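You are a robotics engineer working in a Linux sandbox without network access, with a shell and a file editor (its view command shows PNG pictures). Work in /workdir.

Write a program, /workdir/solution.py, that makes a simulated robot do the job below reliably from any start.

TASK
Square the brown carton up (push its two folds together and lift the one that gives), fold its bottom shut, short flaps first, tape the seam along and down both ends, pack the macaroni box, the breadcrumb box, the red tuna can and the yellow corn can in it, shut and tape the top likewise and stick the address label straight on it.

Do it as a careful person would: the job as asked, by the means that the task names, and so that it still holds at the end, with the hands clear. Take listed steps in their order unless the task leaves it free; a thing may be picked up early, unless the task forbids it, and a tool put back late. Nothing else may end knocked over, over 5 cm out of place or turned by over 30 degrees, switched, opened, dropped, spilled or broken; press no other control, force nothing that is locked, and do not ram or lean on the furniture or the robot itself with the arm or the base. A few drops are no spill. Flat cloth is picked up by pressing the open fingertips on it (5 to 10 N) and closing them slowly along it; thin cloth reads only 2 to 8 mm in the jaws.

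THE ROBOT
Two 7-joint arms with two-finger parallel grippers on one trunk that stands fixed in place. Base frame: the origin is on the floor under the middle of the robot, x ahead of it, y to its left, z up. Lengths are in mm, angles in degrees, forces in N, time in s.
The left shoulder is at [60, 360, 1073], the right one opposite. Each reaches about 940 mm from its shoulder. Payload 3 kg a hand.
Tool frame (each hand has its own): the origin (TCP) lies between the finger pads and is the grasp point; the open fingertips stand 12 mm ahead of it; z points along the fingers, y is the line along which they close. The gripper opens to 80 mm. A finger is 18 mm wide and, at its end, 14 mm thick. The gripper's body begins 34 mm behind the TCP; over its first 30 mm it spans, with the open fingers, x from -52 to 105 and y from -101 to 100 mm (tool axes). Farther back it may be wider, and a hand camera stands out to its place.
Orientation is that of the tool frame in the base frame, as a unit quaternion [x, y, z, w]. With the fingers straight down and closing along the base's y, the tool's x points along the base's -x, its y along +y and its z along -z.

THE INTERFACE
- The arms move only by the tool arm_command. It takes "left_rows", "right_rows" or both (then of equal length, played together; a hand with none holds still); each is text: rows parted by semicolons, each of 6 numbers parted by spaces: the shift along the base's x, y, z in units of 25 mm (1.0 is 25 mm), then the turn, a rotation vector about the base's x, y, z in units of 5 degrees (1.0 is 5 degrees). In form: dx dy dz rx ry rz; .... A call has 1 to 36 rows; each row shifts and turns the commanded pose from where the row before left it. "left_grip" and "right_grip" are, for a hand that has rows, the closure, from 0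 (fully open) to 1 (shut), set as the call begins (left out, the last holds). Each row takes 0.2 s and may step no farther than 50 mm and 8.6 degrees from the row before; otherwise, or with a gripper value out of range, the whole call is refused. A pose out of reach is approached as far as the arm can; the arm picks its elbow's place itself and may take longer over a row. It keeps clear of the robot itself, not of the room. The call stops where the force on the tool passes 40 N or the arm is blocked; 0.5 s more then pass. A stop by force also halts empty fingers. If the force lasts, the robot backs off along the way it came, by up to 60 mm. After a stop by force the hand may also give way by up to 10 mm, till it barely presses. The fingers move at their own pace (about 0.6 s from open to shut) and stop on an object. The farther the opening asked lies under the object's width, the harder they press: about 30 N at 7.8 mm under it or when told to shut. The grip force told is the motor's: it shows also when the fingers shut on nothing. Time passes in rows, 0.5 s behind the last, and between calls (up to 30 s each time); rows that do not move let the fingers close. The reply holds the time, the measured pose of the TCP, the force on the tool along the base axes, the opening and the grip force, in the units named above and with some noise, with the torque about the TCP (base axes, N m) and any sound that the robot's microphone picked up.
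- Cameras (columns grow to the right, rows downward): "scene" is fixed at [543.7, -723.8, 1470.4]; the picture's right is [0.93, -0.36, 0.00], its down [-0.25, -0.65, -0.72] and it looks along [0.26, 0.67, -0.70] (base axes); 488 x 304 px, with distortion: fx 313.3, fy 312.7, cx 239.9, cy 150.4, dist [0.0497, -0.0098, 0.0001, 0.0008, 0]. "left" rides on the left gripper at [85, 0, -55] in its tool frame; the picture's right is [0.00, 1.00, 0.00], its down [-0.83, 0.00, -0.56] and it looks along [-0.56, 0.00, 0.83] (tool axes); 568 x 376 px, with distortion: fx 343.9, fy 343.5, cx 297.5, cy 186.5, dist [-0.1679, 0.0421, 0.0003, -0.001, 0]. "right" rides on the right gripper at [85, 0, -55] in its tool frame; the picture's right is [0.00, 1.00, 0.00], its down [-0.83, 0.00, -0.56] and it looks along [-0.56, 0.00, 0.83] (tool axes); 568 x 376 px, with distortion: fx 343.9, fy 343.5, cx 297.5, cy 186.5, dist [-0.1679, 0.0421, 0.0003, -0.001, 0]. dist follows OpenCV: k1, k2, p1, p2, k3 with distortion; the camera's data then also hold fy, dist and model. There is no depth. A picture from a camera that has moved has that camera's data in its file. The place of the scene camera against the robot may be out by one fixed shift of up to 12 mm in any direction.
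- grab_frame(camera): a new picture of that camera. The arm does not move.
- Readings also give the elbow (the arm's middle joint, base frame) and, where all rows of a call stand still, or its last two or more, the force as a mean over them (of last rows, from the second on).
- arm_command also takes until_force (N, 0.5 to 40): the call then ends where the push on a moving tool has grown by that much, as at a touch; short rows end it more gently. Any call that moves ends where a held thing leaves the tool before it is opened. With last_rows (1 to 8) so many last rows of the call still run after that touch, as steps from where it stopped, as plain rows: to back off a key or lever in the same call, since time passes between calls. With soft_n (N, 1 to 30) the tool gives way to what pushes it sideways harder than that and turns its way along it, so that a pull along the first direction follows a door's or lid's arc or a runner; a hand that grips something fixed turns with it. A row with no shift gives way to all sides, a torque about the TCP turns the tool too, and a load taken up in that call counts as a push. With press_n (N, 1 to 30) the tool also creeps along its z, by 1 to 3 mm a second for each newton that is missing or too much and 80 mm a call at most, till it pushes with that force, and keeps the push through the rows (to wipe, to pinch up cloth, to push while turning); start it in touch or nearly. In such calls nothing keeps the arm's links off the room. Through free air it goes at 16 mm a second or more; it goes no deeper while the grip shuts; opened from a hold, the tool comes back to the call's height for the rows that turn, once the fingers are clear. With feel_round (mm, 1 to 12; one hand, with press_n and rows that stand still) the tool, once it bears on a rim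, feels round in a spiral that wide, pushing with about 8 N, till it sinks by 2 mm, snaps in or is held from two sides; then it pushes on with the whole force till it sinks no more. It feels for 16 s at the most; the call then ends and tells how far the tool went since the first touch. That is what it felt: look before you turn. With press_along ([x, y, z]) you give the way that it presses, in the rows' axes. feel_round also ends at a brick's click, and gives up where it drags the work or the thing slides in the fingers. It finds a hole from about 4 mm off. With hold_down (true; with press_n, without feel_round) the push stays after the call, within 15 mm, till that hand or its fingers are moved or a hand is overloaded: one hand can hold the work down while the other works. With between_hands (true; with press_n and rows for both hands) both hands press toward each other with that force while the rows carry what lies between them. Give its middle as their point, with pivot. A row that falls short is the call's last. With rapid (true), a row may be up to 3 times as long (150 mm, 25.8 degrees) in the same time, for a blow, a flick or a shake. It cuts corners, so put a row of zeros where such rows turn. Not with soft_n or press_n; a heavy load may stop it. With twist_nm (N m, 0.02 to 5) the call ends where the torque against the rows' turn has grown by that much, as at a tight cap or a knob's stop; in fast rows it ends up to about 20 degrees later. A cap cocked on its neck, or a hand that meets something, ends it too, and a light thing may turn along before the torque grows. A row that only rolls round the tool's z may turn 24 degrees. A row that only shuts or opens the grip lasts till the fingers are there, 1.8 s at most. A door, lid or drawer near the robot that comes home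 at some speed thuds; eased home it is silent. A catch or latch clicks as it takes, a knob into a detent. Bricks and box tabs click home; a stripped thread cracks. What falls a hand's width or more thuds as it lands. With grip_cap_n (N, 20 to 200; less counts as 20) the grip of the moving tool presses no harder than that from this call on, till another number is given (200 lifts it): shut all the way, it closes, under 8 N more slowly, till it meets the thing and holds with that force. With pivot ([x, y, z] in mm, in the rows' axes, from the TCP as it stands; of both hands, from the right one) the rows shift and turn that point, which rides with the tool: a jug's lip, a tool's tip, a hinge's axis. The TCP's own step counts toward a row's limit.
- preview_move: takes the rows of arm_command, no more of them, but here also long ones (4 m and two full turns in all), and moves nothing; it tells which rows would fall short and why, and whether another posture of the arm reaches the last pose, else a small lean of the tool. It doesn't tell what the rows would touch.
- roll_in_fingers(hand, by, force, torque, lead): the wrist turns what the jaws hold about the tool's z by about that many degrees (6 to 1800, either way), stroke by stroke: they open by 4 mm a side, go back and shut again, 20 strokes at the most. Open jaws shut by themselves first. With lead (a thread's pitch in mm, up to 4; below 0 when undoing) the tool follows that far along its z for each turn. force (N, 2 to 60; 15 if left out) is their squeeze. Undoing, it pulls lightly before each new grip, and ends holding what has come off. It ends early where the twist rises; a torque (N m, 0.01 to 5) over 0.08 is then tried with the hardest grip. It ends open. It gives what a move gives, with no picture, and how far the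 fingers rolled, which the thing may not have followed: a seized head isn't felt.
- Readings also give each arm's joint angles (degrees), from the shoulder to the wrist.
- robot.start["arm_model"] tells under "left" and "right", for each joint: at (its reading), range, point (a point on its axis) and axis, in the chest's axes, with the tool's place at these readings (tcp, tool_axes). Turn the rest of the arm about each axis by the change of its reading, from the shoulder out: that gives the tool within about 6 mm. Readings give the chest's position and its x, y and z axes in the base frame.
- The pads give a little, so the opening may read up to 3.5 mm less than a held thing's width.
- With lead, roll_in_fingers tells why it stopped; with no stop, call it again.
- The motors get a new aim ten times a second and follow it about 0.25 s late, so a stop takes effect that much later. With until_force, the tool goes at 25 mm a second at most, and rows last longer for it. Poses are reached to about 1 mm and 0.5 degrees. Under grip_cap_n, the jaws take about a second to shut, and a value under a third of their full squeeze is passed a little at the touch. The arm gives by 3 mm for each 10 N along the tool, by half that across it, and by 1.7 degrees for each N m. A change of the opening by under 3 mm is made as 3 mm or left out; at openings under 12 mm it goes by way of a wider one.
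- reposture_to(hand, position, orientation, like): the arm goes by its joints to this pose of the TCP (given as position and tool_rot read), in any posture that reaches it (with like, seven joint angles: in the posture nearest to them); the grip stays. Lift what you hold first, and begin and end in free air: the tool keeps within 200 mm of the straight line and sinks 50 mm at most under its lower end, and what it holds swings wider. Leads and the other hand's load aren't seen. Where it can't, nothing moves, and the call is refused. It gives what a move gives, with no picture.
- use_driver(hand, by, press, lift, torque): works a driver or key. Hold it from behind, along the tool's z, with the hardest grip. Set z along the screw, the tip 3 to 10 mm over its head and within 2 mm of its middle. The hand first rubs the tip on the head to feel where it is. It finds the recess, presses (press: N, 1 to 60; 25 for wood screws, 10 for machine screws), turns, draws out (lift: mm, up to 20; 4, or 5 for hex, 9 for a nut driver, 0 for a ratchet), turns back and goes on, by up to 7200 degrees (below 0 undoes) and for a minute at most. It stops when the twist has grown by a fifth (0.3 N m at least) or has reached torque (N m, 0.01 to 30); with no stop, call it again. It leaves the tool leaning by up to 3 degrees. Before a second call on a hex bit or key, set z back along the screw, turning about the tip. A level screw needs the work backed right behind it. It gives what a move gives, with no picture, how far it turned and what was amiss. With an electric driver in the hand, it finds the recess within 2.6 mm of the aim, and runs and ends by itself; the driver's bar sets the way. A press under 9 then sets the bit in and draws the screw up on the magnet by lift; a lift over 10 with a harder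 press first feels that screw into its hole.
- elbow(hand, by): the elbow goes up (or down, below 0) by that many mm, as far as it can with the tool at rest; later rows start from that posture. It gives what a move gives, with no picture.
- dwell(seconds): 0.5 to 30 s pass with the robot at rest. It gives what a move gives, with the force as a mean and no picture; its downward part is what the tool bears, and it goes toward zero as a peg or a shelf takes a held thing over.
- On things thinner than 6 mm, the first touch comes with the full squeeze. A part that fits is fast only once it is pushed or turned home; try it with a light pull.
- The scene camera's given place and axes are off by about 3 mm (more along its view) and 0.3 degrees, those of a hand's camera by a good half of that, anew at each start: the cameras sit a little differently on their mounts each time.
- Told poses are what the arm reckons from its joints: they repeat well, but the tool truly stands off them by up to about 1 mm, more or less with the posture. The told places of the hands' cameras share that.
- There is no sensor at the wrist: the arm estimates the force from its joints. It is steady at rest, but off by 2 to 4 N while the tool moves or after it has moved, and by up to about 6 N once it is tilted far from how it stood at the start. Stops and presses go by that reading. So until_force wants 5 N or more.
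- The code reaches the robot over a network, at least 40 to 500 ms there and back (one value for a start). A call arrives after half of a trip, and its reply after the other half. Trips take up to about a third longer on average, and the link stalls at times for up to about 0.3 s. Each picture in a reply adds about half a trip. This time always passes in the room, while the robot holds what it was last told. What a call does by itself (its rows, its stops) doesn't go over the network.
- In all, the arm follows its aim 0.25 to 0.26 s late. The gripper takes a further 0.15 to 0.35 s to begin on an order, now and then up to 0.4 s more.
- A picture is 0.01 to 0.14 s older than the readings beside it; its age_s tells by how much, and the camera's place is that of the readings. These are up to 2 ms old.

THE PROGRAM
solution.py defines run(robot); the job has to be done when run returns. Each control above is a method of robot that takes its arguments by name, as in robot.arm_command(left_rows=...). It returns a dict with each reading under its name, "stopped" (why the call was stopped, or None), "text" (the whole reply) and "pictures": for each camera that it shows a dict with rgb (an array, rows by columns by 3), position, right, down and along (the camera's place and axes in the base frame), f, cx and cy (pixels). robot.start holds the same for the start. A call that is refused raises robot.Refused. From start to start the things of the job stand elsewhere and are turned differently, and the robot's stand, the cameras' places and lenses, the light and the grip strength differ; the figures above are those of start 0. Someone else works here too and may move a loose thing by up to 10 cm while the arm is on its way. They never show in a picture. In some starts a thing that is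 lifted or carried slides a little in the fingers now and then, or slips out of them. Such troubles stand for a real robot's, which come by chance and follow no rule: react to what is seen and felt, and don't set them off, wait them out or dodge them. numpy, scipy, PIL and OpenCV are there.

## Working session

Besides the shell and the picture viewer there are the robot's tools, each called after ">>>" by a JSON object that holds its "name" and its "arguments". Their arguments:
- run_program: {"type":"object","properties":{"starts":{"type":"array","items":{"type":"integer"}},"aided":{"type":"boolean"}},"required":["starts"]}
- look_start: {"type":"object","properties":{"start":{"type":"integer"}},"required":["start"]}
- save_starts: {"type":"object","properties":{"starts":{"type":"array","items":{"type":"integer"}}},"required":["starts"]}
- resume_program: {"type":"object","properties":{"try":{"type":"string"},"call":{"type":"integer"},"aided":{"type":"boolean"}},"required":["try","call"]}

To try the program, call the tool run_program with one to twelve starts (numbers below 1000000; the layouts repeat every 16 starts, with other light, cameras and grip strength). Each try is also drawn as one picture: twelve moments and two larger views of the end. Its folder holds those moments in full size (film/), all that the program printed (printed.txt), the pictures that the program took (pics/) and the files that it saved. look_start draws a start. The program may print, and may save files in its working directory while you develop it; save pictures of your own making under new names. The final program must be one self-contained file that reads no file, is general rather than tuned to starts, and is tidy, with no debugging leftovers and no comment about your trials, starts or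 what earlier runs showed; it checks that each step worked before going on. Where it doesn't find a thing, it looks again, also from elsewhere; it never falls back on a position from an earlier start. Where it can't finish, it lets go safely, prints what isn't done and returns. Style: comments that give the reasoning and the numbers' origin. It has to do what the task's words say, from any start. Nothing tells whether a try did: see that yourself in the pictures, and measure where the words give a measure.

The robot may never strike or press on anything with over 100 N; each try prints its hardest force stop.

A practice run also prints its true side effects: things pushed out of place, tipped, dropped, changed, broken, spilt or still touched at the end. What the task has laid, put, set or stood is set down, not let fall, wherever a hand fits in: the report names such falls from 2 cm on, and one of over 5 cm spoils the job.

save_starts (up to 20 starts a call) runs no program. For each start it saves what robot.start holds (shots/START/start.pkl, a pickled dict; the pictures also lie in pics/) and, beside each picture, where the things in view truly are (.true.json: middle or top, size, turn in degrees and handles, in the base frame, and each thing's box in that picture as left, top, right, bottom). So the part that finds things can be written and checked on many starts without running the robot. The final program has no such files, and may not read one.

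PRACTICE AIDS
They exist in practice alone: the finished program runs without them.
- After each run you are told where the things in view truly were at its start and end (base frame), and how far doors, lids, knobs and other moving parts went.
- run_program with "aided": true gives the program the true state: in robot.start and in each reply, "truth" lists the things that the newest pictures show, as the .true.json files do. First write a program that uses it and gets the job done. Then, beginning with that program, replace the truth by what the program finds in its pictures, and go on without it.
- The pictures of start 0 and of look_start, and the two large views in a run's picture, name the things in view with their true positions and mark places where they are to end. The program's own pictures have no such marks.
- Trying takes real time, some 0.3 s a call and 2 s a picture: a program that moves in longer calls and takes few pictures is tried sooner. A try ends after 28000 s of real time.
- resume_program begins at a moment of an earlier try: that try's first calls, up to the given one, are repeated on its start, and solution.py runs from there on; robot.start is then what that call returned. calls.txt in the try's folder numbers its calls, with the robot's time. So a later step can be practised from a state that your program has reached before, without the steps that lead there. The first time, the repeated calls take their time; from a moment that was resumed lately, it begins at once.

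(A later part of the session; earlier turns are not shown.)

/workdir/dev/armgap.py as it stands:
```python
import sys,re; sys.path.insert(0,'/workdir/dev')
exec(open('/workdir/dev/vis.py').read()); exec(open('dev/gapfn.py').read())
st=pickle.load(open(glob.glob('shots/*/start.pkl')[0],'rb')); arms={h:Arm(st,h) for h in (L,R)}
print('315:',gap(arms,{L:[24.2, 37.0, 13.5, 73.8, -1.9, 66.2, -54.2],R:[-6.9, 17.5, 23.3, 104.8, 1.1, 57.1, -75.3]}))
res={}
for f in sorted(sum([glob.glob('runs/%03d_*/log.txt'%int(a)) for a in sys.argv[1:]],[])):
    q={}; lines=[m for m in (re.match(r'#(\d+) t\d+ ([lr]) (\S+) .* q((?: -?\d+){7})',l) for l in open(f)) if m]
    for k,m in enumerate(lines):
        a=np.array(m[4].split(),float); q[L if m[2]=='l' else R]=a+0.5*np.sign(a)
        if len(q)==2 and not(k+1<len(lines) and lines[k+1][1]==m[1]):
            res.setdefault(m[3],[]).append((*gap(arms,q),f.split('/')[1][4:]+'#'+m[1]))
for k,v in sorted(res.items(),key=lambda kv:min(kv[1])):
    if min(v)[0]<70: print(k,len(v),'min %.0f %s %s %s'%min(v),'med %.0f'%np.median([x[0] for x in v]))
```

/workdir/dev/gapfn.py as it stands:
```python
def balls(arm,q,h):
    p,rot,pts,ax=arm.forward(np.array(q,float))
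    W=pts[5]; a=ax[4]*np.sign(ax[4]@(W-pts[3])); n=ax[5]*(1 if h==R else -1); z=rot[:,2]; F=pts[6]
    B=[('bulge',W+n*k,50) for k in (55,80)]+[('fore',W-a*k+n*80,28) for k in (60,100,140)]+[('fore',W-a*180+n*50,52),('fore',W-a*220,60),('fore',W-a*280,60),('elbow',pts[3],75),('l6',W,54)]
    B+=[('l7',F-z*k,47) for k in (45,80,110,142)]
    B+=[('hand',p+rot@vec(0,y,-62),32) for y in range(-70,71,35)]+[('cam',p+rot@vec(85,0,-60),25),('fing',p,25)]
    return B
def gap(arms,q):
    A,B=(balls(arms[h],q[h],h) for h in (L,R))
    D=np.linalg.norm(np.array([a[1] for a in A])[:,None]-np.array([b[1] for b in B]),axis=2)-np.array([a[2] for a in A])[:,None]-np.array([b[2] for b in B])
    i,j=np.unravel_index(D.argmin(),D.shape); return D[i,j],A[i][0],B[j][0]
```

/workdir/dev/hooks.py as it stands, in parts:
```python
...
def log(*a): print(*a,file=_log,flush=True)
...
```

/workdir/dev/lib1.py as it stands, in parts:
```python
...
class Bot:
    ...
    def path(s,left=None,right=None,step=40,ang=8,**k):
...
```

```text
truly, at the start (base frame, mm): macaroni box middle [915.0, -171.0, 770.0], turned -85.0 degrees; brown carton inside top [679.0, -191.0, 828.0], turned -101.0 degrees; breadcrumb box middle [902.0, -356.0, 767.0], turned -27.0 degrees; red tuna can middle [761.0, -2.0, 769.0], turned -95.0 degrees; yellow corn can middle [658.0, 84.0, 771.0], turned -166.0 degrees; address label middle [905.0, 82.0, 825.0], turned -79.0 degrees; brown carton back bottom flap middle [608.0, -330.0, 761.0], turned to 0.0 degrees (shut 90.0, open 0.0); brown carton back wall middle [695.0, -347.0, 761.0], turned to 178.0 degrees (shut 90.0, open 0.0); brown carton front bottom flap middle [636.0, -183.0, 752.0], turned to 0.0 degrees (shut 90.0, open 0.0); brown carton left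 bottom flap middle [646.0, -149.0, 758.0], turned to 0.0 degrees (shut 90.0, open 0.0); brown carton left wall middle [730.0, -165.0, 758.0], turned to 2.0 degrees (shut 90.0, open 0.0); brown carton back top flap middle [782.0, -364.0, 761.0], turned to 0.0 degrees (shut 90.0, open 0.0)
truly, at the end (base frame, mm): brown carton middle [672.0, -250.0, 802.0], turned 180.0 degrees; address label middle [667.0, -136.0, 855.0], turned -90.0 degrees; brown carton right top flap middle [596.0, -171.0, 849.0], turned to 89.9 degrees (shut 90.0, open 0.0); brown carton back top flap middle [667.0, -134.0, 853.0], turned to 90.2 degrees (shut 90.0, open 0.0); brown carton front top flap middle [672.0, -211.0, 853.0], turned to 90.1 degrees (shut 90.0, open 0.0); brown carton right wall middle [558.0, -172.0, 802.0], turned to 87.4 degrees (shut 90.0, open 0.0); brown carton back wall middle [667.0, -96.0, 802.0], turned to 92.6 degrees (shut 90.0, open 0.0); brown carton left top flap middle [743.0, -175.0, 849.0], turned to 89.9 degrees (shut 90.0, open 0.0); brown carton left wall middle [781.0, -173.0, 802.0], turned to 87.4 degrees (shut 90.0, open 0.0)
truly, parts that move: brown carton back bottom flap turns from 90 (shut) to 0 (open) degrees: 0 at the start, -62.7 to 90.3 on the way, 90 at the end; brown carton back wall turns from 90 (shut) to 0 (open) degrees: 178 at the start, 45 to 178 on the way, 92.6 at the end; brown carton front bottom flap turns from 90 (shut) to 0 (open) degrees: 0 at the start, -63.4 to 90.3 on the way, 90 at the end; brown carton left bottom flap turns from 90 (shut) to 0 (open) degrees: 0 at the start, 0 to 125.5 on the way, 89.7 at the end; brown carton left wall turns from 90 (shut) to 0 (open) degrees: 2 at the start, 2 to 135 on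 the way, 87.4 at the end; brown carton back top flap turns from 90 (shut) to 0 (open) degrees: 0 at the start, -81.7 to 90.3 on the way, 90.2 at the end; brown carton left top flap turns from 90 (shut) to 0 (open) degrees: 0 at the start, 0 to 111.7 on the way, 89.9 at the end; brown carton front top flap turns from 90 (shut) to 0 (open) degrees: 0 at the start, -83.3 to 90.3 on the way, 90.1 at the end

start 410: the program ran to its end; ended at 963 s after 404 calls; force stops 0; side effects: none; picture: runs/098_start410/film.png
truly, at the start (base frame, mm): brown carton middle [723.0, -175.0, 752.0], turned -90.0 degrees; macaroni box middle [918.0, -100.0, 770.0], turned -87.0 degrees; brown carton inside top [678.0, -175.0, 828.0], turned -90.0 degrees; breadcrumb box middle [916.0, -215.0, 767.0], turned -178.0 degrees; red tuna can middle [691.0, 9.0, 769.0], turned -167.0 degrees; yellow corn can middle [601.0, -8.0, 771.0], turned 174.0 degrees; address label middle [848.0, 95.0, 825.0], turned -90.0 degrees; brown carton back bottom flap middle [634.0, -325.0, 761.0], turned to 0.0 degrees (shut 90.0, open 0.0); brown carton right bottom flap middle [638.0, -360.0, 754.0], turned to -0.0 degrees (shut 90.0, open 0.0); brown carton front bottom flap middle [634.0, -175.0, 752.0], turned to 0.0 degrees (shut 90.0, open 0.0); brown carton left bottom flap middle [638.0, -140.0, 758.0], turned to 0.0 degrees (shut 90.0, open 0.0); label feeder middle [874.0, 95.0, 787.0], turned -90.0 degrees; brown carton back wall middle [723.0, -325.0, 761.0], turned to 178.0 degrees (shut 90.0, open 0.0); brown carton right wall middle [723.0, -361.0, 754.0], turned to 2.0 degrees (shut 90.0, open 0.0); brown carton left wall middle [723.0, -140.0, 758.0],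 turned to 2.0 degrees (shut 90.0, open 0.0)
truly, at the end (base frame, mm): brown carton middle [678.0, -251.0, 802.0], turned 179.0 degrees; address label middle [672.0, -141.0, 855.0], turned -91.0 degrees; brown carton right top flap middle [603.0, -171.0, 849.0], turned to 89.9 degrees (shut 90.0, open 0.0); brown carton back top flap middle [674.0, -136.0, 853.0], turned to 90.2 degrees (shut 90.0, open 0.0); brown carton front top flap middle [678.0, -213.0, 853.0], turned to 90.2 degrees (shut 90.0, open 0.0); brown carton right wall middle [565.0, -172.0, 802.0], turned to 87.7 degrees (shut 90.0, open 0.0); brown carton back wall middle [675.0, -98.0, 802.0], turned to 92.3 degrees (shut 90.0, open 0.0); brown carton left top flap middle [750.0, -177.0, 849.0], turned to 89.9 degrees (shut 90.0, open 0.0); brown carton left wall middle [788.0, -177.0, 802.0], turned to 87.7 degrees (shut 90.0, open 0.0)
truly, parts that move: brown carton back bottom flap turns from 90 (shut) to 0 (open) degrees: 0 at the start, -62.5 to 90.3 on the way, 90 at the end; brown carton right bottom flap turns from 90 (shut) to 0 (open) degrees: -0 at the start, -1.3 to 127.5 on the way, 89.7 at the end; brown carton front bottom flap turns from 90 (shut) to 0 (open) degrees: 0 at the start, -63.2 to 90.3 on the way, 90 at the end; brown carton left bottom flap turns from 90 (shut) to 0 (open) degrees: 0 at the start, 0 to 123.1 on the way, 89.7 at the end; brown carton back wall turns from 90 (shut) to 0 (open) degrees: 178 at the start, 45 to 178 on the way, 92.3 at the end; brown carton right wall turns from 90 (shut) to 0 (open) degrees: 2 at the start, 2 to 135 on the way, 87.7 at the end; brown carton left wall turns from 90 (shut) to 0 (open) degrees: 2 at the start, 2 to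 135 on the way, 87.7 at the end; brown carton back top flap turns from 90 (shut) to 0 (open) degrees: 0 at the start, -83.4 to 90.3 on the way, 90.2 at the end
The right hand has lost what it held.
The left hand has lost what it held.
```

```bash
cd /workdir; grep -h "SEE flaps" runs/098_*/log.txt | cut -c1-200; echo; grep -h "SEE inside" runs/098_*/log.txt | cut -c1-200 | head -40
```

```text
SEE flaps True ['0.02 -0.00 -0.01 0.72 1.50 1.40 1.37 0.63', '-0.00 -0.01 -0.04 1.26 1.29 1.27 0.16 -0.06']
SEE flaps True ['-0.00 -0.01 0.69 0.66 0.88 0.81 1.06 0.98', '0.00 -0.00 1.05 1.17 0.40 0.31 0.38 0.17']
SEE flaps True ['0.00 -0.00 -0.01 -0.02 1.37 1.40 1.34 1.36', '-0.01 -0.01 1.04 1.25 1.30 0.02 -0.10 -0.08']
SEE flaps True ['0.01 -0.02 0.62 0.97 0.80 0.36 0.18 0.16', '-0.00 -0.01 0.99 1.19 0.33 0.32 0.32 0.35']
SEE flaps True ['0.00 0.00 -0.00 -0.02 1.23 1.50 1.45 1.51', '-0.00 -0.01 0.73 1.26 1.20 0.19 -0.17 -0.11']
SEE flaps True ['-0.01 -0.01 0.76 0.67 0.29 0.87 0.84 0.96', '0.00 -0.01 0.18 1.11 1.13 0.67 0.42 0.37']
SEE flaps True ['0.00 -0.00 -0.01 0.60 1.42 1.38 1.35 0.93', '-0.00 -0.01 -0.02 1.29 1.29 1.25 0.71 -0.02']
SEE flaps True ['-0.00 -0.01 0.74 0.75 0.49 0.61 0.93 0.82', '0.01 -0.02 1.01 1.16 1.00 0.28 0.25 0.17']
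SEE flaps True ['0.01 -0.00 -0.02 -0.03 1.51 1.43 1.39 1.43', '0.01 -0.01 0.28 1.20 1.23 0.94 -0.04 -0.06']
SEE flaps True ['-0.01 -0.02 0.93 1.16 1.51 0.91 0.86 0.85', '-0.00 -0.01 0.81 0.91 0.26 0.24 0.31 0.35']
SEE flaps True ['0.01 0.01 -0.01 -0.02 1.77 1.59 1.60 1.60', '-0.00 -0.01 -0.03 1.17 1.19 1.15 0.12 -0.10']
SEE flaps True ['-0.00 0.03 0.88 0.84 0.47 0.77 0.89 0.83', '-0.01 -0.02 0.89 1.05 1.06 0.36 0.31 0.34']
SEE flaps True ['0.01 0.01 -0.02 0.31 1.67 1.57 1.50 1.17', '-0.00 -0.01 -0.01 1.31 1.26 1.26 0.79 0.01']
SEE flaps True ['-0.01 -0.01 0.79 1.16 0.73 0.86 0.73 0.48', '0.01 -0.01 0.83 1.06 0.99 0.27 0.35 0.39']
SEE flaps True ['0.00 -0.00 -0.02 0.46 1.41 1.41 1.33 1.07', '-0.01 0.00 -0.02 1.11 1.25 1.25 1.01 0.18']
SEE flaps True ['-0.01 0.02 0.72 0.96 0.95 0.90 0.88 0.65', '0.00 0.00 0.02 1.02 1.26 1.11 0.46 0.43']
SEE flaps True ['0.01 0.01 -0.01 0.05 1.62 1.50 1.48 1.49', '-0.00 -0.00 0.13 1.20 1.18 0.73 -0.04 -0.08']
SEE flaps True ['-0.00 -0.01 0.71 0.89 0.53 0.77 0.83 0.86', '0.00 -0.01 0.72 1.09 1.11 0.40 0.39 0.40']
SEE flaps True ['0.01 0.01 -0.01 0.59 1.50 1.40 1.43 0.78', '-0.00 -0.01 -0.03 1.25 1.21 1.23 0.40 -0.04']
SEE flaps True ['0.00 -0.02 0.90 0.82 0.81 0.90 0.84 0.79', '-0.01 -0.00 0.96 1.04 0.33 0.30 0.37 0.29']
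SEE flaps True ['0.01 -0.01 -0.04 1.61 1.46 1.48 -0.16 -0.25', '0.00 -0.01 -0.01 0.08 1.25 1.24 1.23 1.25']
SEE flaps True ['-0.02 -0.01 0.85 0.95 0.80 0.75 0.63 0.47', '-0.00 -0.01 0.42 1.00 1.06 0.86 0.36 0.38']
SEE flaps True ['-0.00 0.01 -0.02 0.63 1.39 1.37 1.35 0.92', '-0.02 -0.01 -0.02 1.48 1.38 1.36 0.24 -0.17']
SEE flaps True ['-0.01 -0.02 0.80 0.94 1.06 0.92 0.83 0.77', '-0.01 -0.01 0.83 1.01 1.10 0.26 0.32 0.26']

SEE inside blue 6287 flaps False ['-0.06 -0.12 -0.10 0.09 0.30 0.06 0.12 0.08', '-0.04 -0.04 -0.07 -0.09 -0.05 -0.04 -0.03 -0.03']
SEE inside orange 3477 flaps True ['-0.14 -0.07 -0.09 -0.10 0.26 0.47 0.53 0.57', '-0.04 -0.06 -0.06 -0.02 0.02 0.09 0.22 0.35']
SEE inside grey 2514 flaps True ['-0.11 -0.01 -0.16 0.14 0.53 0.52 0.55 0.59', '-0.03 -0.03 -0.02 0.06 0.11 0.13 0.25 0.30']
SEE inside grey 4830 flaps True ['-0.13 -0.03 -0.10 0.15 0.70 0.86 0.88 0.76', '-0.02 -0.00 0.08 0.19 0.24 0.26 0.29 0.28']
SEE inside blue 6233 flaps False ['-0.14 -0.27 -0.11 -0.14 -0.08 -0.05 0.05 0.35', '-0.05 -0.06 -0.08 -0.07 -0.01 -0.03 -0.03 -0.04']
SEE inside orange 3553 flaps False ['-0.04 -0.30 -0.14 0.03 -0.06 -0.10 -0.08 -0.05', '-0.06 -0.06 -0.04 -0.02 0.03 0.06 0.14 0.18']
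SEE inside grey 2531 flaps False ['-0.09 -0.39 -0.05 0.16 0.05 -0.05 -0.09 0.07', '-0.03 -0.03 0.00 0.03 0.09 0.15 0.22 0.34']
SEE inside grey 4863 flaps True ['-0.12 -0.40 -0.04 0.19 0.05 0.01 0.07 0.25', '-0.02 -0.02 0.07 0.20 0.27 0.26 0.29 0.32']
SEE inside blue 6283 flaps False ['-0.08 0.17 -0.12 0.17 0.35 0.31 0.16 0.18', '-0.11 -0.05 -0.08 -0.10 -0.10 -0.04 -0.04 -0.03']
SEE inside orange 3336 flaps True ['-0.08 -0.08 -0.14 0.25 0.41 0.52 0.58 0.44', '-0.06 -0.03 -0.05 -0.06 0.00 0.06 0.13 0.21']
SEE inside grey 2521 flaps True ['0.31 -0.14 -0.13 0.38 0.42 0.44 0.50 0.34', '-0.07 -0.05 -0.02 0.02 0.11 0.15 0.19 0.29']
SEE inside grey 4827 flaps True ['0.40 -0.11 -0.09 0.57 0.86 0.83 0.94 0.59', '-0.04 -0.01 0.05 0.16 0.22 0.29 0.29 0.29']
SEE inside blue 6064 flaps False ['-0.04 -0.11 -0.07 0.19 0.23 0.10 0.10 0.10', '-0.07 -0.08 -0.09 -0.08 -0.06 -0.03 -0.03 -0.03']
SEE inside orange 3768 flaps True ['-0.28 -0.09 -0.12 -0.09 0.23 0.34 0.46 0.44', '-0.04 -0.04 -0.06 -0.03 0.05 0.12 0.19 0.29']
SEE inside grey 2613 flaps False ['0.05 -0.18 -0.06 0.24 0.45 0.50 0.37 0.43', '-0.05 -0.04 -0.03 0.02 0.14 0.13 0.11 0.18']
SEE inside grey 4952 flaps True ['0.11 -0.15 -0.09 0.45 0.68 0.82 0.58 0.52', '-0.03 0.01 0.08 0.19 0.21 0.19 0.22 0.26']
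SEE inside blue 6478 flaps False ['0.01 -0.25 -0.06 0.50 0.34 -0.21 -0.25 -0.23', '-0.04 -0.06 -0.09 -0.07 -0.04 -0.02 -0.02 -0.03']
SEE inside orange 3496 flaps True ['-0.08 0.00 -0.20 -0.05 0.69 0.65 0.59 0.18', '-0.05 -0.04 -0.06 -0.00 0.05 0.10 0.15 0.27']
SEE inside grey 2574 flaps True ['0.14 -0.23 -0.17 0.24 0.86 0.63 0.17 -0.04', '-0.05 -0.03 -0.01 0.07 0.12 0.16 0.23 0.29']
SEE inside grey 4919 flaps True ['-0.02 -0.24 -0.17 0.43 1.23 0.94 0.22 -0.01', '-0.06 0.00 0.11 0.22 0.27 0.26 0.31 0.31']
SEE inside blue 6067 flaps False ['-0.02 -0.13 -0.06 0.28 0.37 0.21 0.16 -0.04', '-0.09 -0.07 -0.08 -0.09 -0.08 -0.08 -0.04 -0.05']
SEE inside orange 3576 flaps False ['-0.09 -0.19 -0.15 0.18 0.44 0.55 0.58 0.44', '-0.02 -0.07 -0.04 -0.06 0.03 -0.01 0.08 0.15']
SEE inside grey 2526 flaps True ['-0.10 0.00 -0.13 0.11 0.37 0.50 0.55 0.37', '-0.02 -0.00 -0.01 0.03 0.15 0.17 0.20 0.26']
SEE inside grey 4837 flaps True ['-0.14 0.19 -0.15 -0.01 0.50 0.96 0.87 0.71', '-0.03 0.01 0.11 0.25 0.27 0.33 0.31 0.28']
SEE inside blue 6720 flaps False ['0.24 -0.19 -0.09 0.59 0.42 0.42 -0.22 -0.25', '-0.07 -0.06 -0.06 -0.08 -0.08 -0.04 -0.04 -0.03']
SEE inside orange 3561 flaps True ['-0.02 -0.15 -0.13 0.66 0.49 0.53 0.31 0.01', '-0.04 -0.05 -0.03 -0.03 0.01 0.05 0.11 0.23']
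SEE inside grey 2644 flaps True ['0.02 -0.08 -0.16 0.65 0.57 0.53 0.21 -0.06', '-0.03 -0.02 -0.00 0.04 0.11 0.13 0.22 0.32']
SEE inside grey 4986 flaps True ['0.00 -0.12 -0.12 0.95 1.07 0.77 0.36 -0.02', '-0.05 0.00 0.10 0.20 0.26 0.26 0.29 0.30']
SEE inside blue 6472 flaps False ['-0.05 -0.11 0.01 0.38 0.32 0.16 -0.21 -0.23', '-0.08 -0.06 -0.05 -0.08 -0.07 -0.04 -0.04 -0.02']
SEE inside orange 3790 flaps False ['0.32 -0.19 -0.11 0.65 0.63 0.58 0.22 0.18', '-0.04 -0.05 -0.05 -0.02 0.01 0.02 0.09 0.13']
SEE inside grey 2507 flaps True ['-0.54 0.01 -0.13 -0.13 0.75 0.77 0.53 0.52', '-0.02 -0.04 0.02 0.06 0.11 0.25 0.35 0.34']
SEE inside grey 4849 flaps True ['-0.42 0.02 -0.12 -0.08 0.88 1.04 0.82 0.90', '-0.03 0.06 0.15 0.21 0.21 0.34 0.37 0.25']
SEE inside blue 5956 flaps False ['-0.10 -0.08 -0.01 0.30 0.28 0.17 0.14 -0.09', '-0.12 -0.04 -0.05 -0.09 -0.09 -0.06 -0.04 -0.04']
SEE inside orange 3412 flaps False ['-0.08 0.09 -0.11 0.16 0.41 0.45 0.37 0.50', '-0.05 -0.04 -0.07 -0.02 0.01 0.05 0.11 0.19']
SEE inside grey 2532 flaps True ['-0.20 0.02 -0.17 -0.04 0.24 0.44 0.45 0.38', '-0.02 -0.02 0.02 0.03 0.14 0.18 0.31 0.28']
SEE inside grey 4841 flaps True ['-0.19 -0.06 -0.10 -0.05 0.41 0.76 0.81 0.64', '-0.02 0.01 0.14 0.25 0.25 0.28 0.33 0.32']
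SEE inside blue 6304 flaps False ['-0.09 -0.08 -0.11 0.15 0.41 0.37 0.23 0.19', '-0.06 -0.07 -0.08 -0.09 -0.07 -0.04 -0.03 -0.04']
SEE inside orange 3740 flaps True ['-0.27 -0.07 -0.19 -0.05 0.35 0.63 0.61 0.47', '-0.03 -0.04 -0.04 -0.05 0.01 0.07 0.15 0.29']
SEE inside grey 2530 flaps False ['0.14 -0.13 -0.11 0.40 0.59 0.59 0.41 0.34', '-0.06 -0.03 -0.03 0.01 0.11 0.13 0.16 0.17']
SEE inside grey 4905 flaps True ['0.10 -0.15 -0.13 0.52 0.88 0.86 0.61 0.32', '-0.03 0.00 0.09 0.19 0.26 0.26 0.22 0.22']
```

```bash
cd /workdir; python3 dev/armgap.py 98 2>&1 | tail -30; grep leant runs/098_*/log.txt | cut -c1-250; cat dev/stubs.py | head -80
```

```text
315: (np.float64(2.5630867907902797), 'bulge', 'bulge')
shut_long:1464 24 min 8 cam fing start410#338 med 23
spread_lo:1431 24 min 11 bulge bulge start315#163 med 31
lay_label:1848 12 min 15 fing hand start408#355 med 30
lay_label:1849 12 min 15 fing hand start408#356 med 28
shut_long:1462 24 min 16 fing cam start409#312 med 23
lay_label:1850 12 min 20 fing hand start403#347 med 32
lay_label:1847 12 min 21 hand hand start400#387 med 26
shut_long:1466 24 min 48 hand fing start407#303 med 67
gun_to_ca:1619 24 min 48 cam bulge start401#322 med 124
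hold_shut:1487 24 min 51 fing hand start315#274 med 60
roll:1641 144 min 55 cam hand start403#150 med 136
pick:1047 94 min 56 hand bulge start402#31 med 384
shut_long:1463 24 min 56 cam fing start410#337 med 64
travel_al:982 262 min 61 hand bulge start402#26 med 267
hold_shut:1486 24 min 63 fing hand start407#305 med 73
run_gun:1654 24 min 70 cam fing start403#312 med 85
runs/098_start403/log.txt:#206 t554 r pack:1728 e3.2/0.5 690.3 -5.8 809.5 F -1.0 0.0 0.1 T 0.04 -0.21 -0.24 g52.6 q 19 46 14 97 73 9 40 the right wrist leant on something, up to 9 N
runs/098_start403/log.txt:#207 t555 r pack:1728 e2.8/0.8 689.7 -6.4 809.1 F -1.2 -0.2 1.5 T 0.06 -0.14 -0.15 g79.8 q 19 46 15 97 74 8 39 the right wrist leant on something, up to 9 N
runs/098_start403/log.txt:#208 t557 r pack:1728 e0.8/0.3 668.9 -5.2 824.3 F 0.0 -0.6 1.2 T 0.15 -0.02 -0.19 g79.8 q 25 42 1 97 53 35 74 the right wrist leant on something, up to 6 N

# ---- logging of sight against truth
TRUTH={}
def _tr(s):
    TRUTH.clear()
    for t in s.last.get('truth',[]): TRUTH[t['name']]=t
_look=Job.look
def _lk(j,cam):
    v=_look(j,cam)
    for t in j.hands.shot.get('truth',[]): TRUTH[t['name']]=dict(t,n=j.hands.n)
    TRUTH['n']={'n':j.hands.n}
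    truth(j.hands,'carton',' box',' can','gun','label')
    return v
Job.look=_lk
TN={MACARONI:'macaroni box',BREADCRUMBS:'breadcrumb box',TUNA:'red tuna can',CORN:'yellow corn can'}
def _t(n):
    t=TRUTH.get(n); return t if t and t['n']>=TRUTH['n']['n']-1 else None
def t_flat(views,guess=None):
    t=_t('brown carton'); return t and Frame((t['centre'][0],t['centre'][1],TABLE),t['yaw']+90).moved(0,-75,0)
def t_goods(views,name,guess=None):
    t=_t(TN[name]); return t and Frame(vec(*t['centre'])-Z*SIZES[name][2]/2,t['yaw'])
def t_gun(views,guess=None):
    t=_t('red tape gun'); return t and Frame(t['handles'][0],t['yaw'])
def t_label(views,guess=None):
    t=_t('address label'); return t and Frame(t['centre'],t['yaw']+90).moved(-57,0,0)
def t_carton(views,guess,*a):
    t,b=_t('brown carton'),_t('brown carton back wall')
    return t and b and Frame((vec(*t['centre'])+b['centre'])/2*(1,1,0)+guess.origin*Z,t['yaw'])
t_tube=t_carton
_LAST=[None]; _bf=best_fit
def best_fit(*a,**k):
    _LAST[0]=_bf(*a,**k); return _LAST[0]
def _wrap(n):
    o=globals()['see_'+n]
    def w(views,*a):
        tag='SEE %s %s'%(n,a[0][:4] if n=='goods' else '')
        try: f=o(views,*a)
        except NotSeen as e: log(tag,'NOT',e); raise
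        t=globals()['t_'+n](views,*a); l=_LAST[0]
        log(tag,f.origin,'y%.1f'%f.yaw,l.extras if len(l.extras) else '','q%.2f/%.2f/%d'%(l.edged,l.filled,l.points),'ERR %s %.1f'%(f.origin-t.origin,0 if getattr(f,'cylinder',0) else wrapped(f.yaw-t.yaw,180)) if t else '')
        return f
    globals()['see_'+n]=w
for _n in ('flat','goods','gun','label','carton','tube'): _wrap(_n)

def play(robot,until=None):
    import sys,types
    m=sys.modules['jobmod']=types.ModuleType('jobmod')
    for k in (Frame,Block,Eyes): k.__module__='jobmod'; setattr(m,k.__name__,k)
    job=Job(robot); first=0
    if _CK:
        first,state=restore(job.hands); job.__dict__.update(_pk.loads(state))
    for i,(name,step) in enumerate(job.steps()):
        if i<first: continue
        log('STEP',i,name)
        try: step()
        except Exception as e:
            import traceback; log(traceback.format_exc()[-1200:]); print('FAILED',name,e)
            for c in (L,R,'scene'): robot.grab_frame(camera=c)
            break
        mark(job.hands,'s%d'%(i+1),(i+1,_pk.dumps({k:v for k,v in job.__dict__.items() if k!='hands'})))
        if i==until: break
    return job
def play0(robot):
    import sys,types
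    m=sys.modules['jobmod']=types.ModuleType('jobmod')
    for k in (Frame,Block,Eyes): k.__module__='jobmod'; setattr(m,k.__name__,k)
    job=Job(robot); first,state=restore(job.hands); job.__dict__.update(_pk.loads(state)); return job
_sfg=see_fallen_gun
def see_fallen_gun(views,e):
    try: g=_sfg(views,e)
    except NotSeen as e: log('SEE fallen NOT',e); raise
    t=_t('red tape gun'); log('SEE fallen',g.origin,'y%.1f p%.1f r%.1f'%(g.yaw,g.pitch,g.roll),'ERR %s %.1f tilt %s'%(g.origin-t['handles'][0],wrapped(g.yaw-t['yaw']),t['tilt']) if t else '')
    return g

def flap_steps(view,carton):
    def light(end, angle, radius):
        out, up = on_flap(angle, radius)
        points = np.array([carton.point(end * (LENGTH / 2 + out), y, up - CARD) for y in range(-50, 51, 10)])
        return np.log(view.sample(view.rgb.mean(2), [view.project(points)])[0] + 10)
    return [' '.join('%.2f'%np.median(light(end, angle, FLAP - 5) - light(end, angle, FLAP + 6)) for angle in range(55, 91, 5)) for end in (1, -1)]
```

```bash
cd /workdir; grep -n "def shows_short_flaps_down" -A24 src/*.py | cut -d- -f3- | cut -c1-160; grep -n "def fold_short_flaps" -A60 src/j_job.py | cut -c1-160; grep -n "shows_short" -B3 -A8 dev/stubs.py | tail -30 | cut -c1-200
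```

```text
src/d_find.py:165:def shows_short_flaps_down(view, carton):
    """Whether both short flaps lie at 55 degrees or more. From above, each is then a lit face whose edge stands
    out against the dark inside."""
    def light(end, angle, radius):
        out, up = on_flap(angle, radius)
        points = np.array([carton.point(end * (LENGTH / 2 + out), y, up - CARD) for y in range(-50, 51, 10)])
        return np.log(view.sample(view.rgb.mean(2), [view.project(points)])[0] + 10)

    steps = [max(np.median(light(end, angle, FLAP - 5) - light(end, angle, FLAP + 6)) for angle in range(55, 91, 5))
             for end in (1, -1)]
    return min(steps) > 0.2


def shows_tape(views, carton):
    """Whether tape lies all along the seam and down both ends. It is warmer in tone than the card on
    either side of it by 0.3 or more, except where it glares, so the best view of each place counts."""
    end = LENGTH / 2 + CARD
    places = [(x, 0, Z) for x in range(-100, 101, 25)] + [(s * end, z, s * X) for s in (-1, 1) for z in (-12, -25, -35)]

    def contrast(view, x, z, normal):
        points = np.array([[carton.point(x, side * y, z) for y in (4, 8, 12, 36, 42, 48) for side in (-1, 1)]])
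        pixels = view.project(points)
        if unit(view.position - points[0, 0]) @ carton.rot @ normal < 0.2 or view.sample(view.open, pixels).min() < 0.9:
            return 0
        warmth = view.sample(view.warmth, pixels)[0]
526:    def fold_short_flaps(self, crease, long_flaps):
527-        """Crease the short flaps, and again unless both are seen to stay down."""
528-        for _ in range(3):
529-            with self.attempt():
530-                crease()
531-            self.check_carton(long_flaps, 74)
532-            self.travel_alone(R, self.view(R, self.carton.point(0, 0, -60), self.carton.yaw - 90, 0, 300))
533-            if shows_short_flaps_down(self.look(R), self.carton):
534-                return
535-        raise Trouble('the short flaps would not stay down')
536-
537-    def crease_together(self):
538-        """Fold both short flaps in at once, so that the light carton isn't pushed away, and hold them
539-        past shut until the creases have set. The hands' bodies stay outside the upright long flaps."""
540-        hands, hinges = self.hands, self.carton.moved(0, 0, -CARD, 90)
541-
542-        def poses(inward, up, pitch):
543-            return {h: from_side(hinges, h, 0, LENGTH / 2 - inward, up, pitch) for h in (L, R)}
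544-
545-        def follow(*stages, **options):
546-            hands.follow({h: [poses(*stage)[h] for stage in stages] for h in (L, R)}, **options)
547-
548-        hands.travel(poses(-40, 45, 22), TABLE + 300, gaps={L: 50, R: 50})
549-        follow((-15, 45, 22))
550-        follow((-4, 45, 22), (12, 44, 22), (24, 38, 22), (26, 20, 25), (24, 4, 28), (21, -9, 32), (19, -12, 35),
551-               (17, -17, 40), step=6)
552-        hands.wait(20)
553-        follow((20, 30, 30), (-30, 50, 30), step=15)
554-
555-    def drag_carton(self, goal, long_flaps, short_flaps):
556-        """Slide and turn the standing carton by its right long flap, until it is seen at the goal."""
557-        hands = self.hands
558-
559-        def pinch(frame):
560-            out, up = on_flap(angle, 41, 2)
561-            return frame.tip((0, -WIDTH / 2 - out, up), 180, 0, angle)
562-
563-        for _ in range(4):
564-            self.check_carton(long_flaps, short_flaps)
565-            start = self.carton
566-            if abs(start.yaw - goal.yaw) < 5 and np.linalg.norm(start.origin - goal.origin) < 15:
567-                return
568-            angle = start.right_flap if long_flaps else 0
569-            with self.attempt():
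570-                self.travel_alone(R, backed(pinch(start), 60), gap=30)
571-                hands.move(R, pinch(start))
572-                if hands.grip(R, 0) > 1:
573-                    way = map(Frame, np.linspace(start.origin, goal.origin, 16), np.linspace(start.yaw, goal.yaw, 16))
574-                    hands.move(R, *map(pinch, way))
575-                    self.carton = goal
576-                hands.grip(R, 30)
577-                hands.move(R, backed(hands.aim[R], 60))
578-        raise Trouble('the carton did not follow the hand')
579-
580-    def swing_round(self):
581-        """The hands can then come at both long flaps from the sides, and the gun can run along the seam
582-        toward the robot."""
583-        self.drag_carton(self.work.moved(0, 0, UPENDED_RIM - TABLE), 0, 77)
584-
585-    def spread_long_flaps(self, angle, stays, short_flaps):
586-        """Bend both long flaps outward, out of the hands' way; a good half of the angle stays. The hands go in
78-        points = np.array([carton.point(end * (LENGTH / 2 + out), y, up - CARD) for y in range(-50, 51, 10)])
79-        return np.log(view.sample(view.rgb.mean(2), [view.project(points)])[0] + 10)
80-    return [' '.join('%.2f'%np.median(light(end, angle, FLAP - 5) - light(end, angle, FLAP + 6)) for angle in range(55, 91, 5)) for end in (1, -1)]
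81:_ssf=shows_short_flaps_down
82:def shows_short_flaps_down(view,carton):
83-    log('SEE flaps',_ssf(view,carton),flap_steps(view,carton)); return True
84-_ai=area_inside
85-def area_inside(view,carton,*a):
86-    r=_ai(view,carton,*a); log('SEE inside',a[0],r,'flaps',_ssf(view,carton),flap_steps(view,carton)); return r
```

```bash
cd /workdir; python3 - <<'E'
import re,glob
for tag in ('SEE flaps','SEE inside'):
    v=[]
    for f in glob.glob('runs/098_*/log.txt'):
        for l in open(f):
            if tag in l:
                a=re.findall(r"'([^']*)'",l)
                v.append(min(max(map(float,x.split())) for x in a))
    print(tag,len(v),sorted(round(x,2) for x in v))
E
N=5 dev/sum 98 | cut -c1-220 | head -70
```

```text
SEE flaps 24 [0.89, 0.89, 0.9, 0.91, 0.93, 0.95, 0.96, 0.96, 0.97, 1.06, 1.06, 1.06, 1.19, 1.2, 1.23, 1.25, 1.25, 1.25, 1.26, 1.29, 1.29, 1.3, 1.31, 1.39]
SEE inside 48 [-0.04, -0.04, -0.03, -0.03, -0.03, -0.03, -0.03, -0.03, -0.02, -0.02, -0.02, -0.01, 0.03, 0.13, 0.15, 0.16, 0.17, 0.18, 0.19, 0.21, 0.21, 0.23, 0.25, 0.25, 0.26, 0.26, 0.26, 0.27, 0.29, 0.29, 0.29, 0.29, 0.29, 0.29, 0.3, 0.3, 0.31, 0.31, 0.31, 0.32, 0.32, 0.33, 0.33, 0.33, 0.35, 0.35, 0.37, 0.43]ls: cannot access '/workdir/runs/98_*': No such file or directory
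```

```bash
cd /workdir; python3 - <<'E'
import sys; sys.path.insert(0,'dev')
from rep import rep
import inspect; print(inspect.getsource(rep))
E
N=5 dev/sum 098 | cut -c1-200 | head -60
```

```text
def rep(path,*pairs):
    s=open(path).read()
    for a,b in zip(pairs[::2],pairs[1::2]):
        assert s.count(a)==1,(s.count(a),a)
        s=s.replace(a,b)
    open(path,'w').write(s)

== 098_start315: 
== 098_start400: The right hand has lost what it held. The right hand has lost what it held. 
#40 t68 r pick:1047 e4.6/0 856 -310 861 g0 stopped in row 5 (right hand): the held thing left the tool
#162 t386 r gun_to_ho:1623 e51.7/0 737 -494 865 g0 heard: thud | stopped in row 21 (right hand): the held thing left the tool
SEE fallen NOT one picture does not show how high the tape gun lies
SEE fallen NOT one picture does not show how high the tape gun lies
SEE fallen NOT one picture does not show how high the tape gun lies
== 098_start401: 
== 098_start402: 
== 098_start403: 
== 098_start404: The left hand has lost what it held. The left hand has lost what it held. 
#281 t694 l shift_goo:1087 e162.7/0 585 8 971 g0 heard: thud | stopped in row 6 (left hand): the held thing left the tool
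#290 t710 l pick:1047 e13.5/0 599 -3 858 g0 stopped in row 5 (left hand): the held thing left the tool
== 098_start405: The right hand has lost what it held. The right hand has lost what it held. The left hand has lost what it held. 
#40 t78 r shift_goo:1087 e102.2/139 858 -298 899 g0 heard: thud | stopped in row 4 (right hand): the held thing left the tool
#49 t97 r pick:1047 e17.9/0 867 -285 848 g0 stopped in row 5 (right hand): the held thing left the tool
#255 t646 l pick:1047 e24.1/0 696 126 849 g43 stopped in row 6 (left hand): the held thing left the tool
SEE goods tuna NOT did not see the tuna can
== 098_start406: 
== 098_start407: 
== 098_start408: 
== 098_start409: 
SEE goods tuna NOT did not see the tuna can
== 098_start410: The right hand has lost what it held. The left hand has lost what it held. 
#179 t421 r gun_to_ho:1623 e117.0/0 712 -529 931 g0 heard: thud | stopped in row 31 (right hand): the held thing left the tool
SEE fallen NOT one picture does not show how high the tape gun lies
#275 t615 l pick:1047 e28.4/0 693 106 845 g14 stopped in row 5 (left hand): the held thing left the tool
```

```bash
cd /workdir; python3 dev/ends.py 098 2>&1 | tail -3; ls runs/098_start400 | head -20
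```

```text
calls.txt
ck_s1.pkl
ck_s10.pkl
ck_s11.pkl
ck_s12.pkl
ck_s13.pkl
ck_s14.pkl
ck_s15.pkl
ck_s16.pkl
ck_s2.pkl
ck_s3.pkl
ck_s4.pkl
ck_s5.pkl
ck_s6.pkl
ck_s7.pkl
ck_s8.pkl
ck_s9.pkl
film
film.png
log.txt
```

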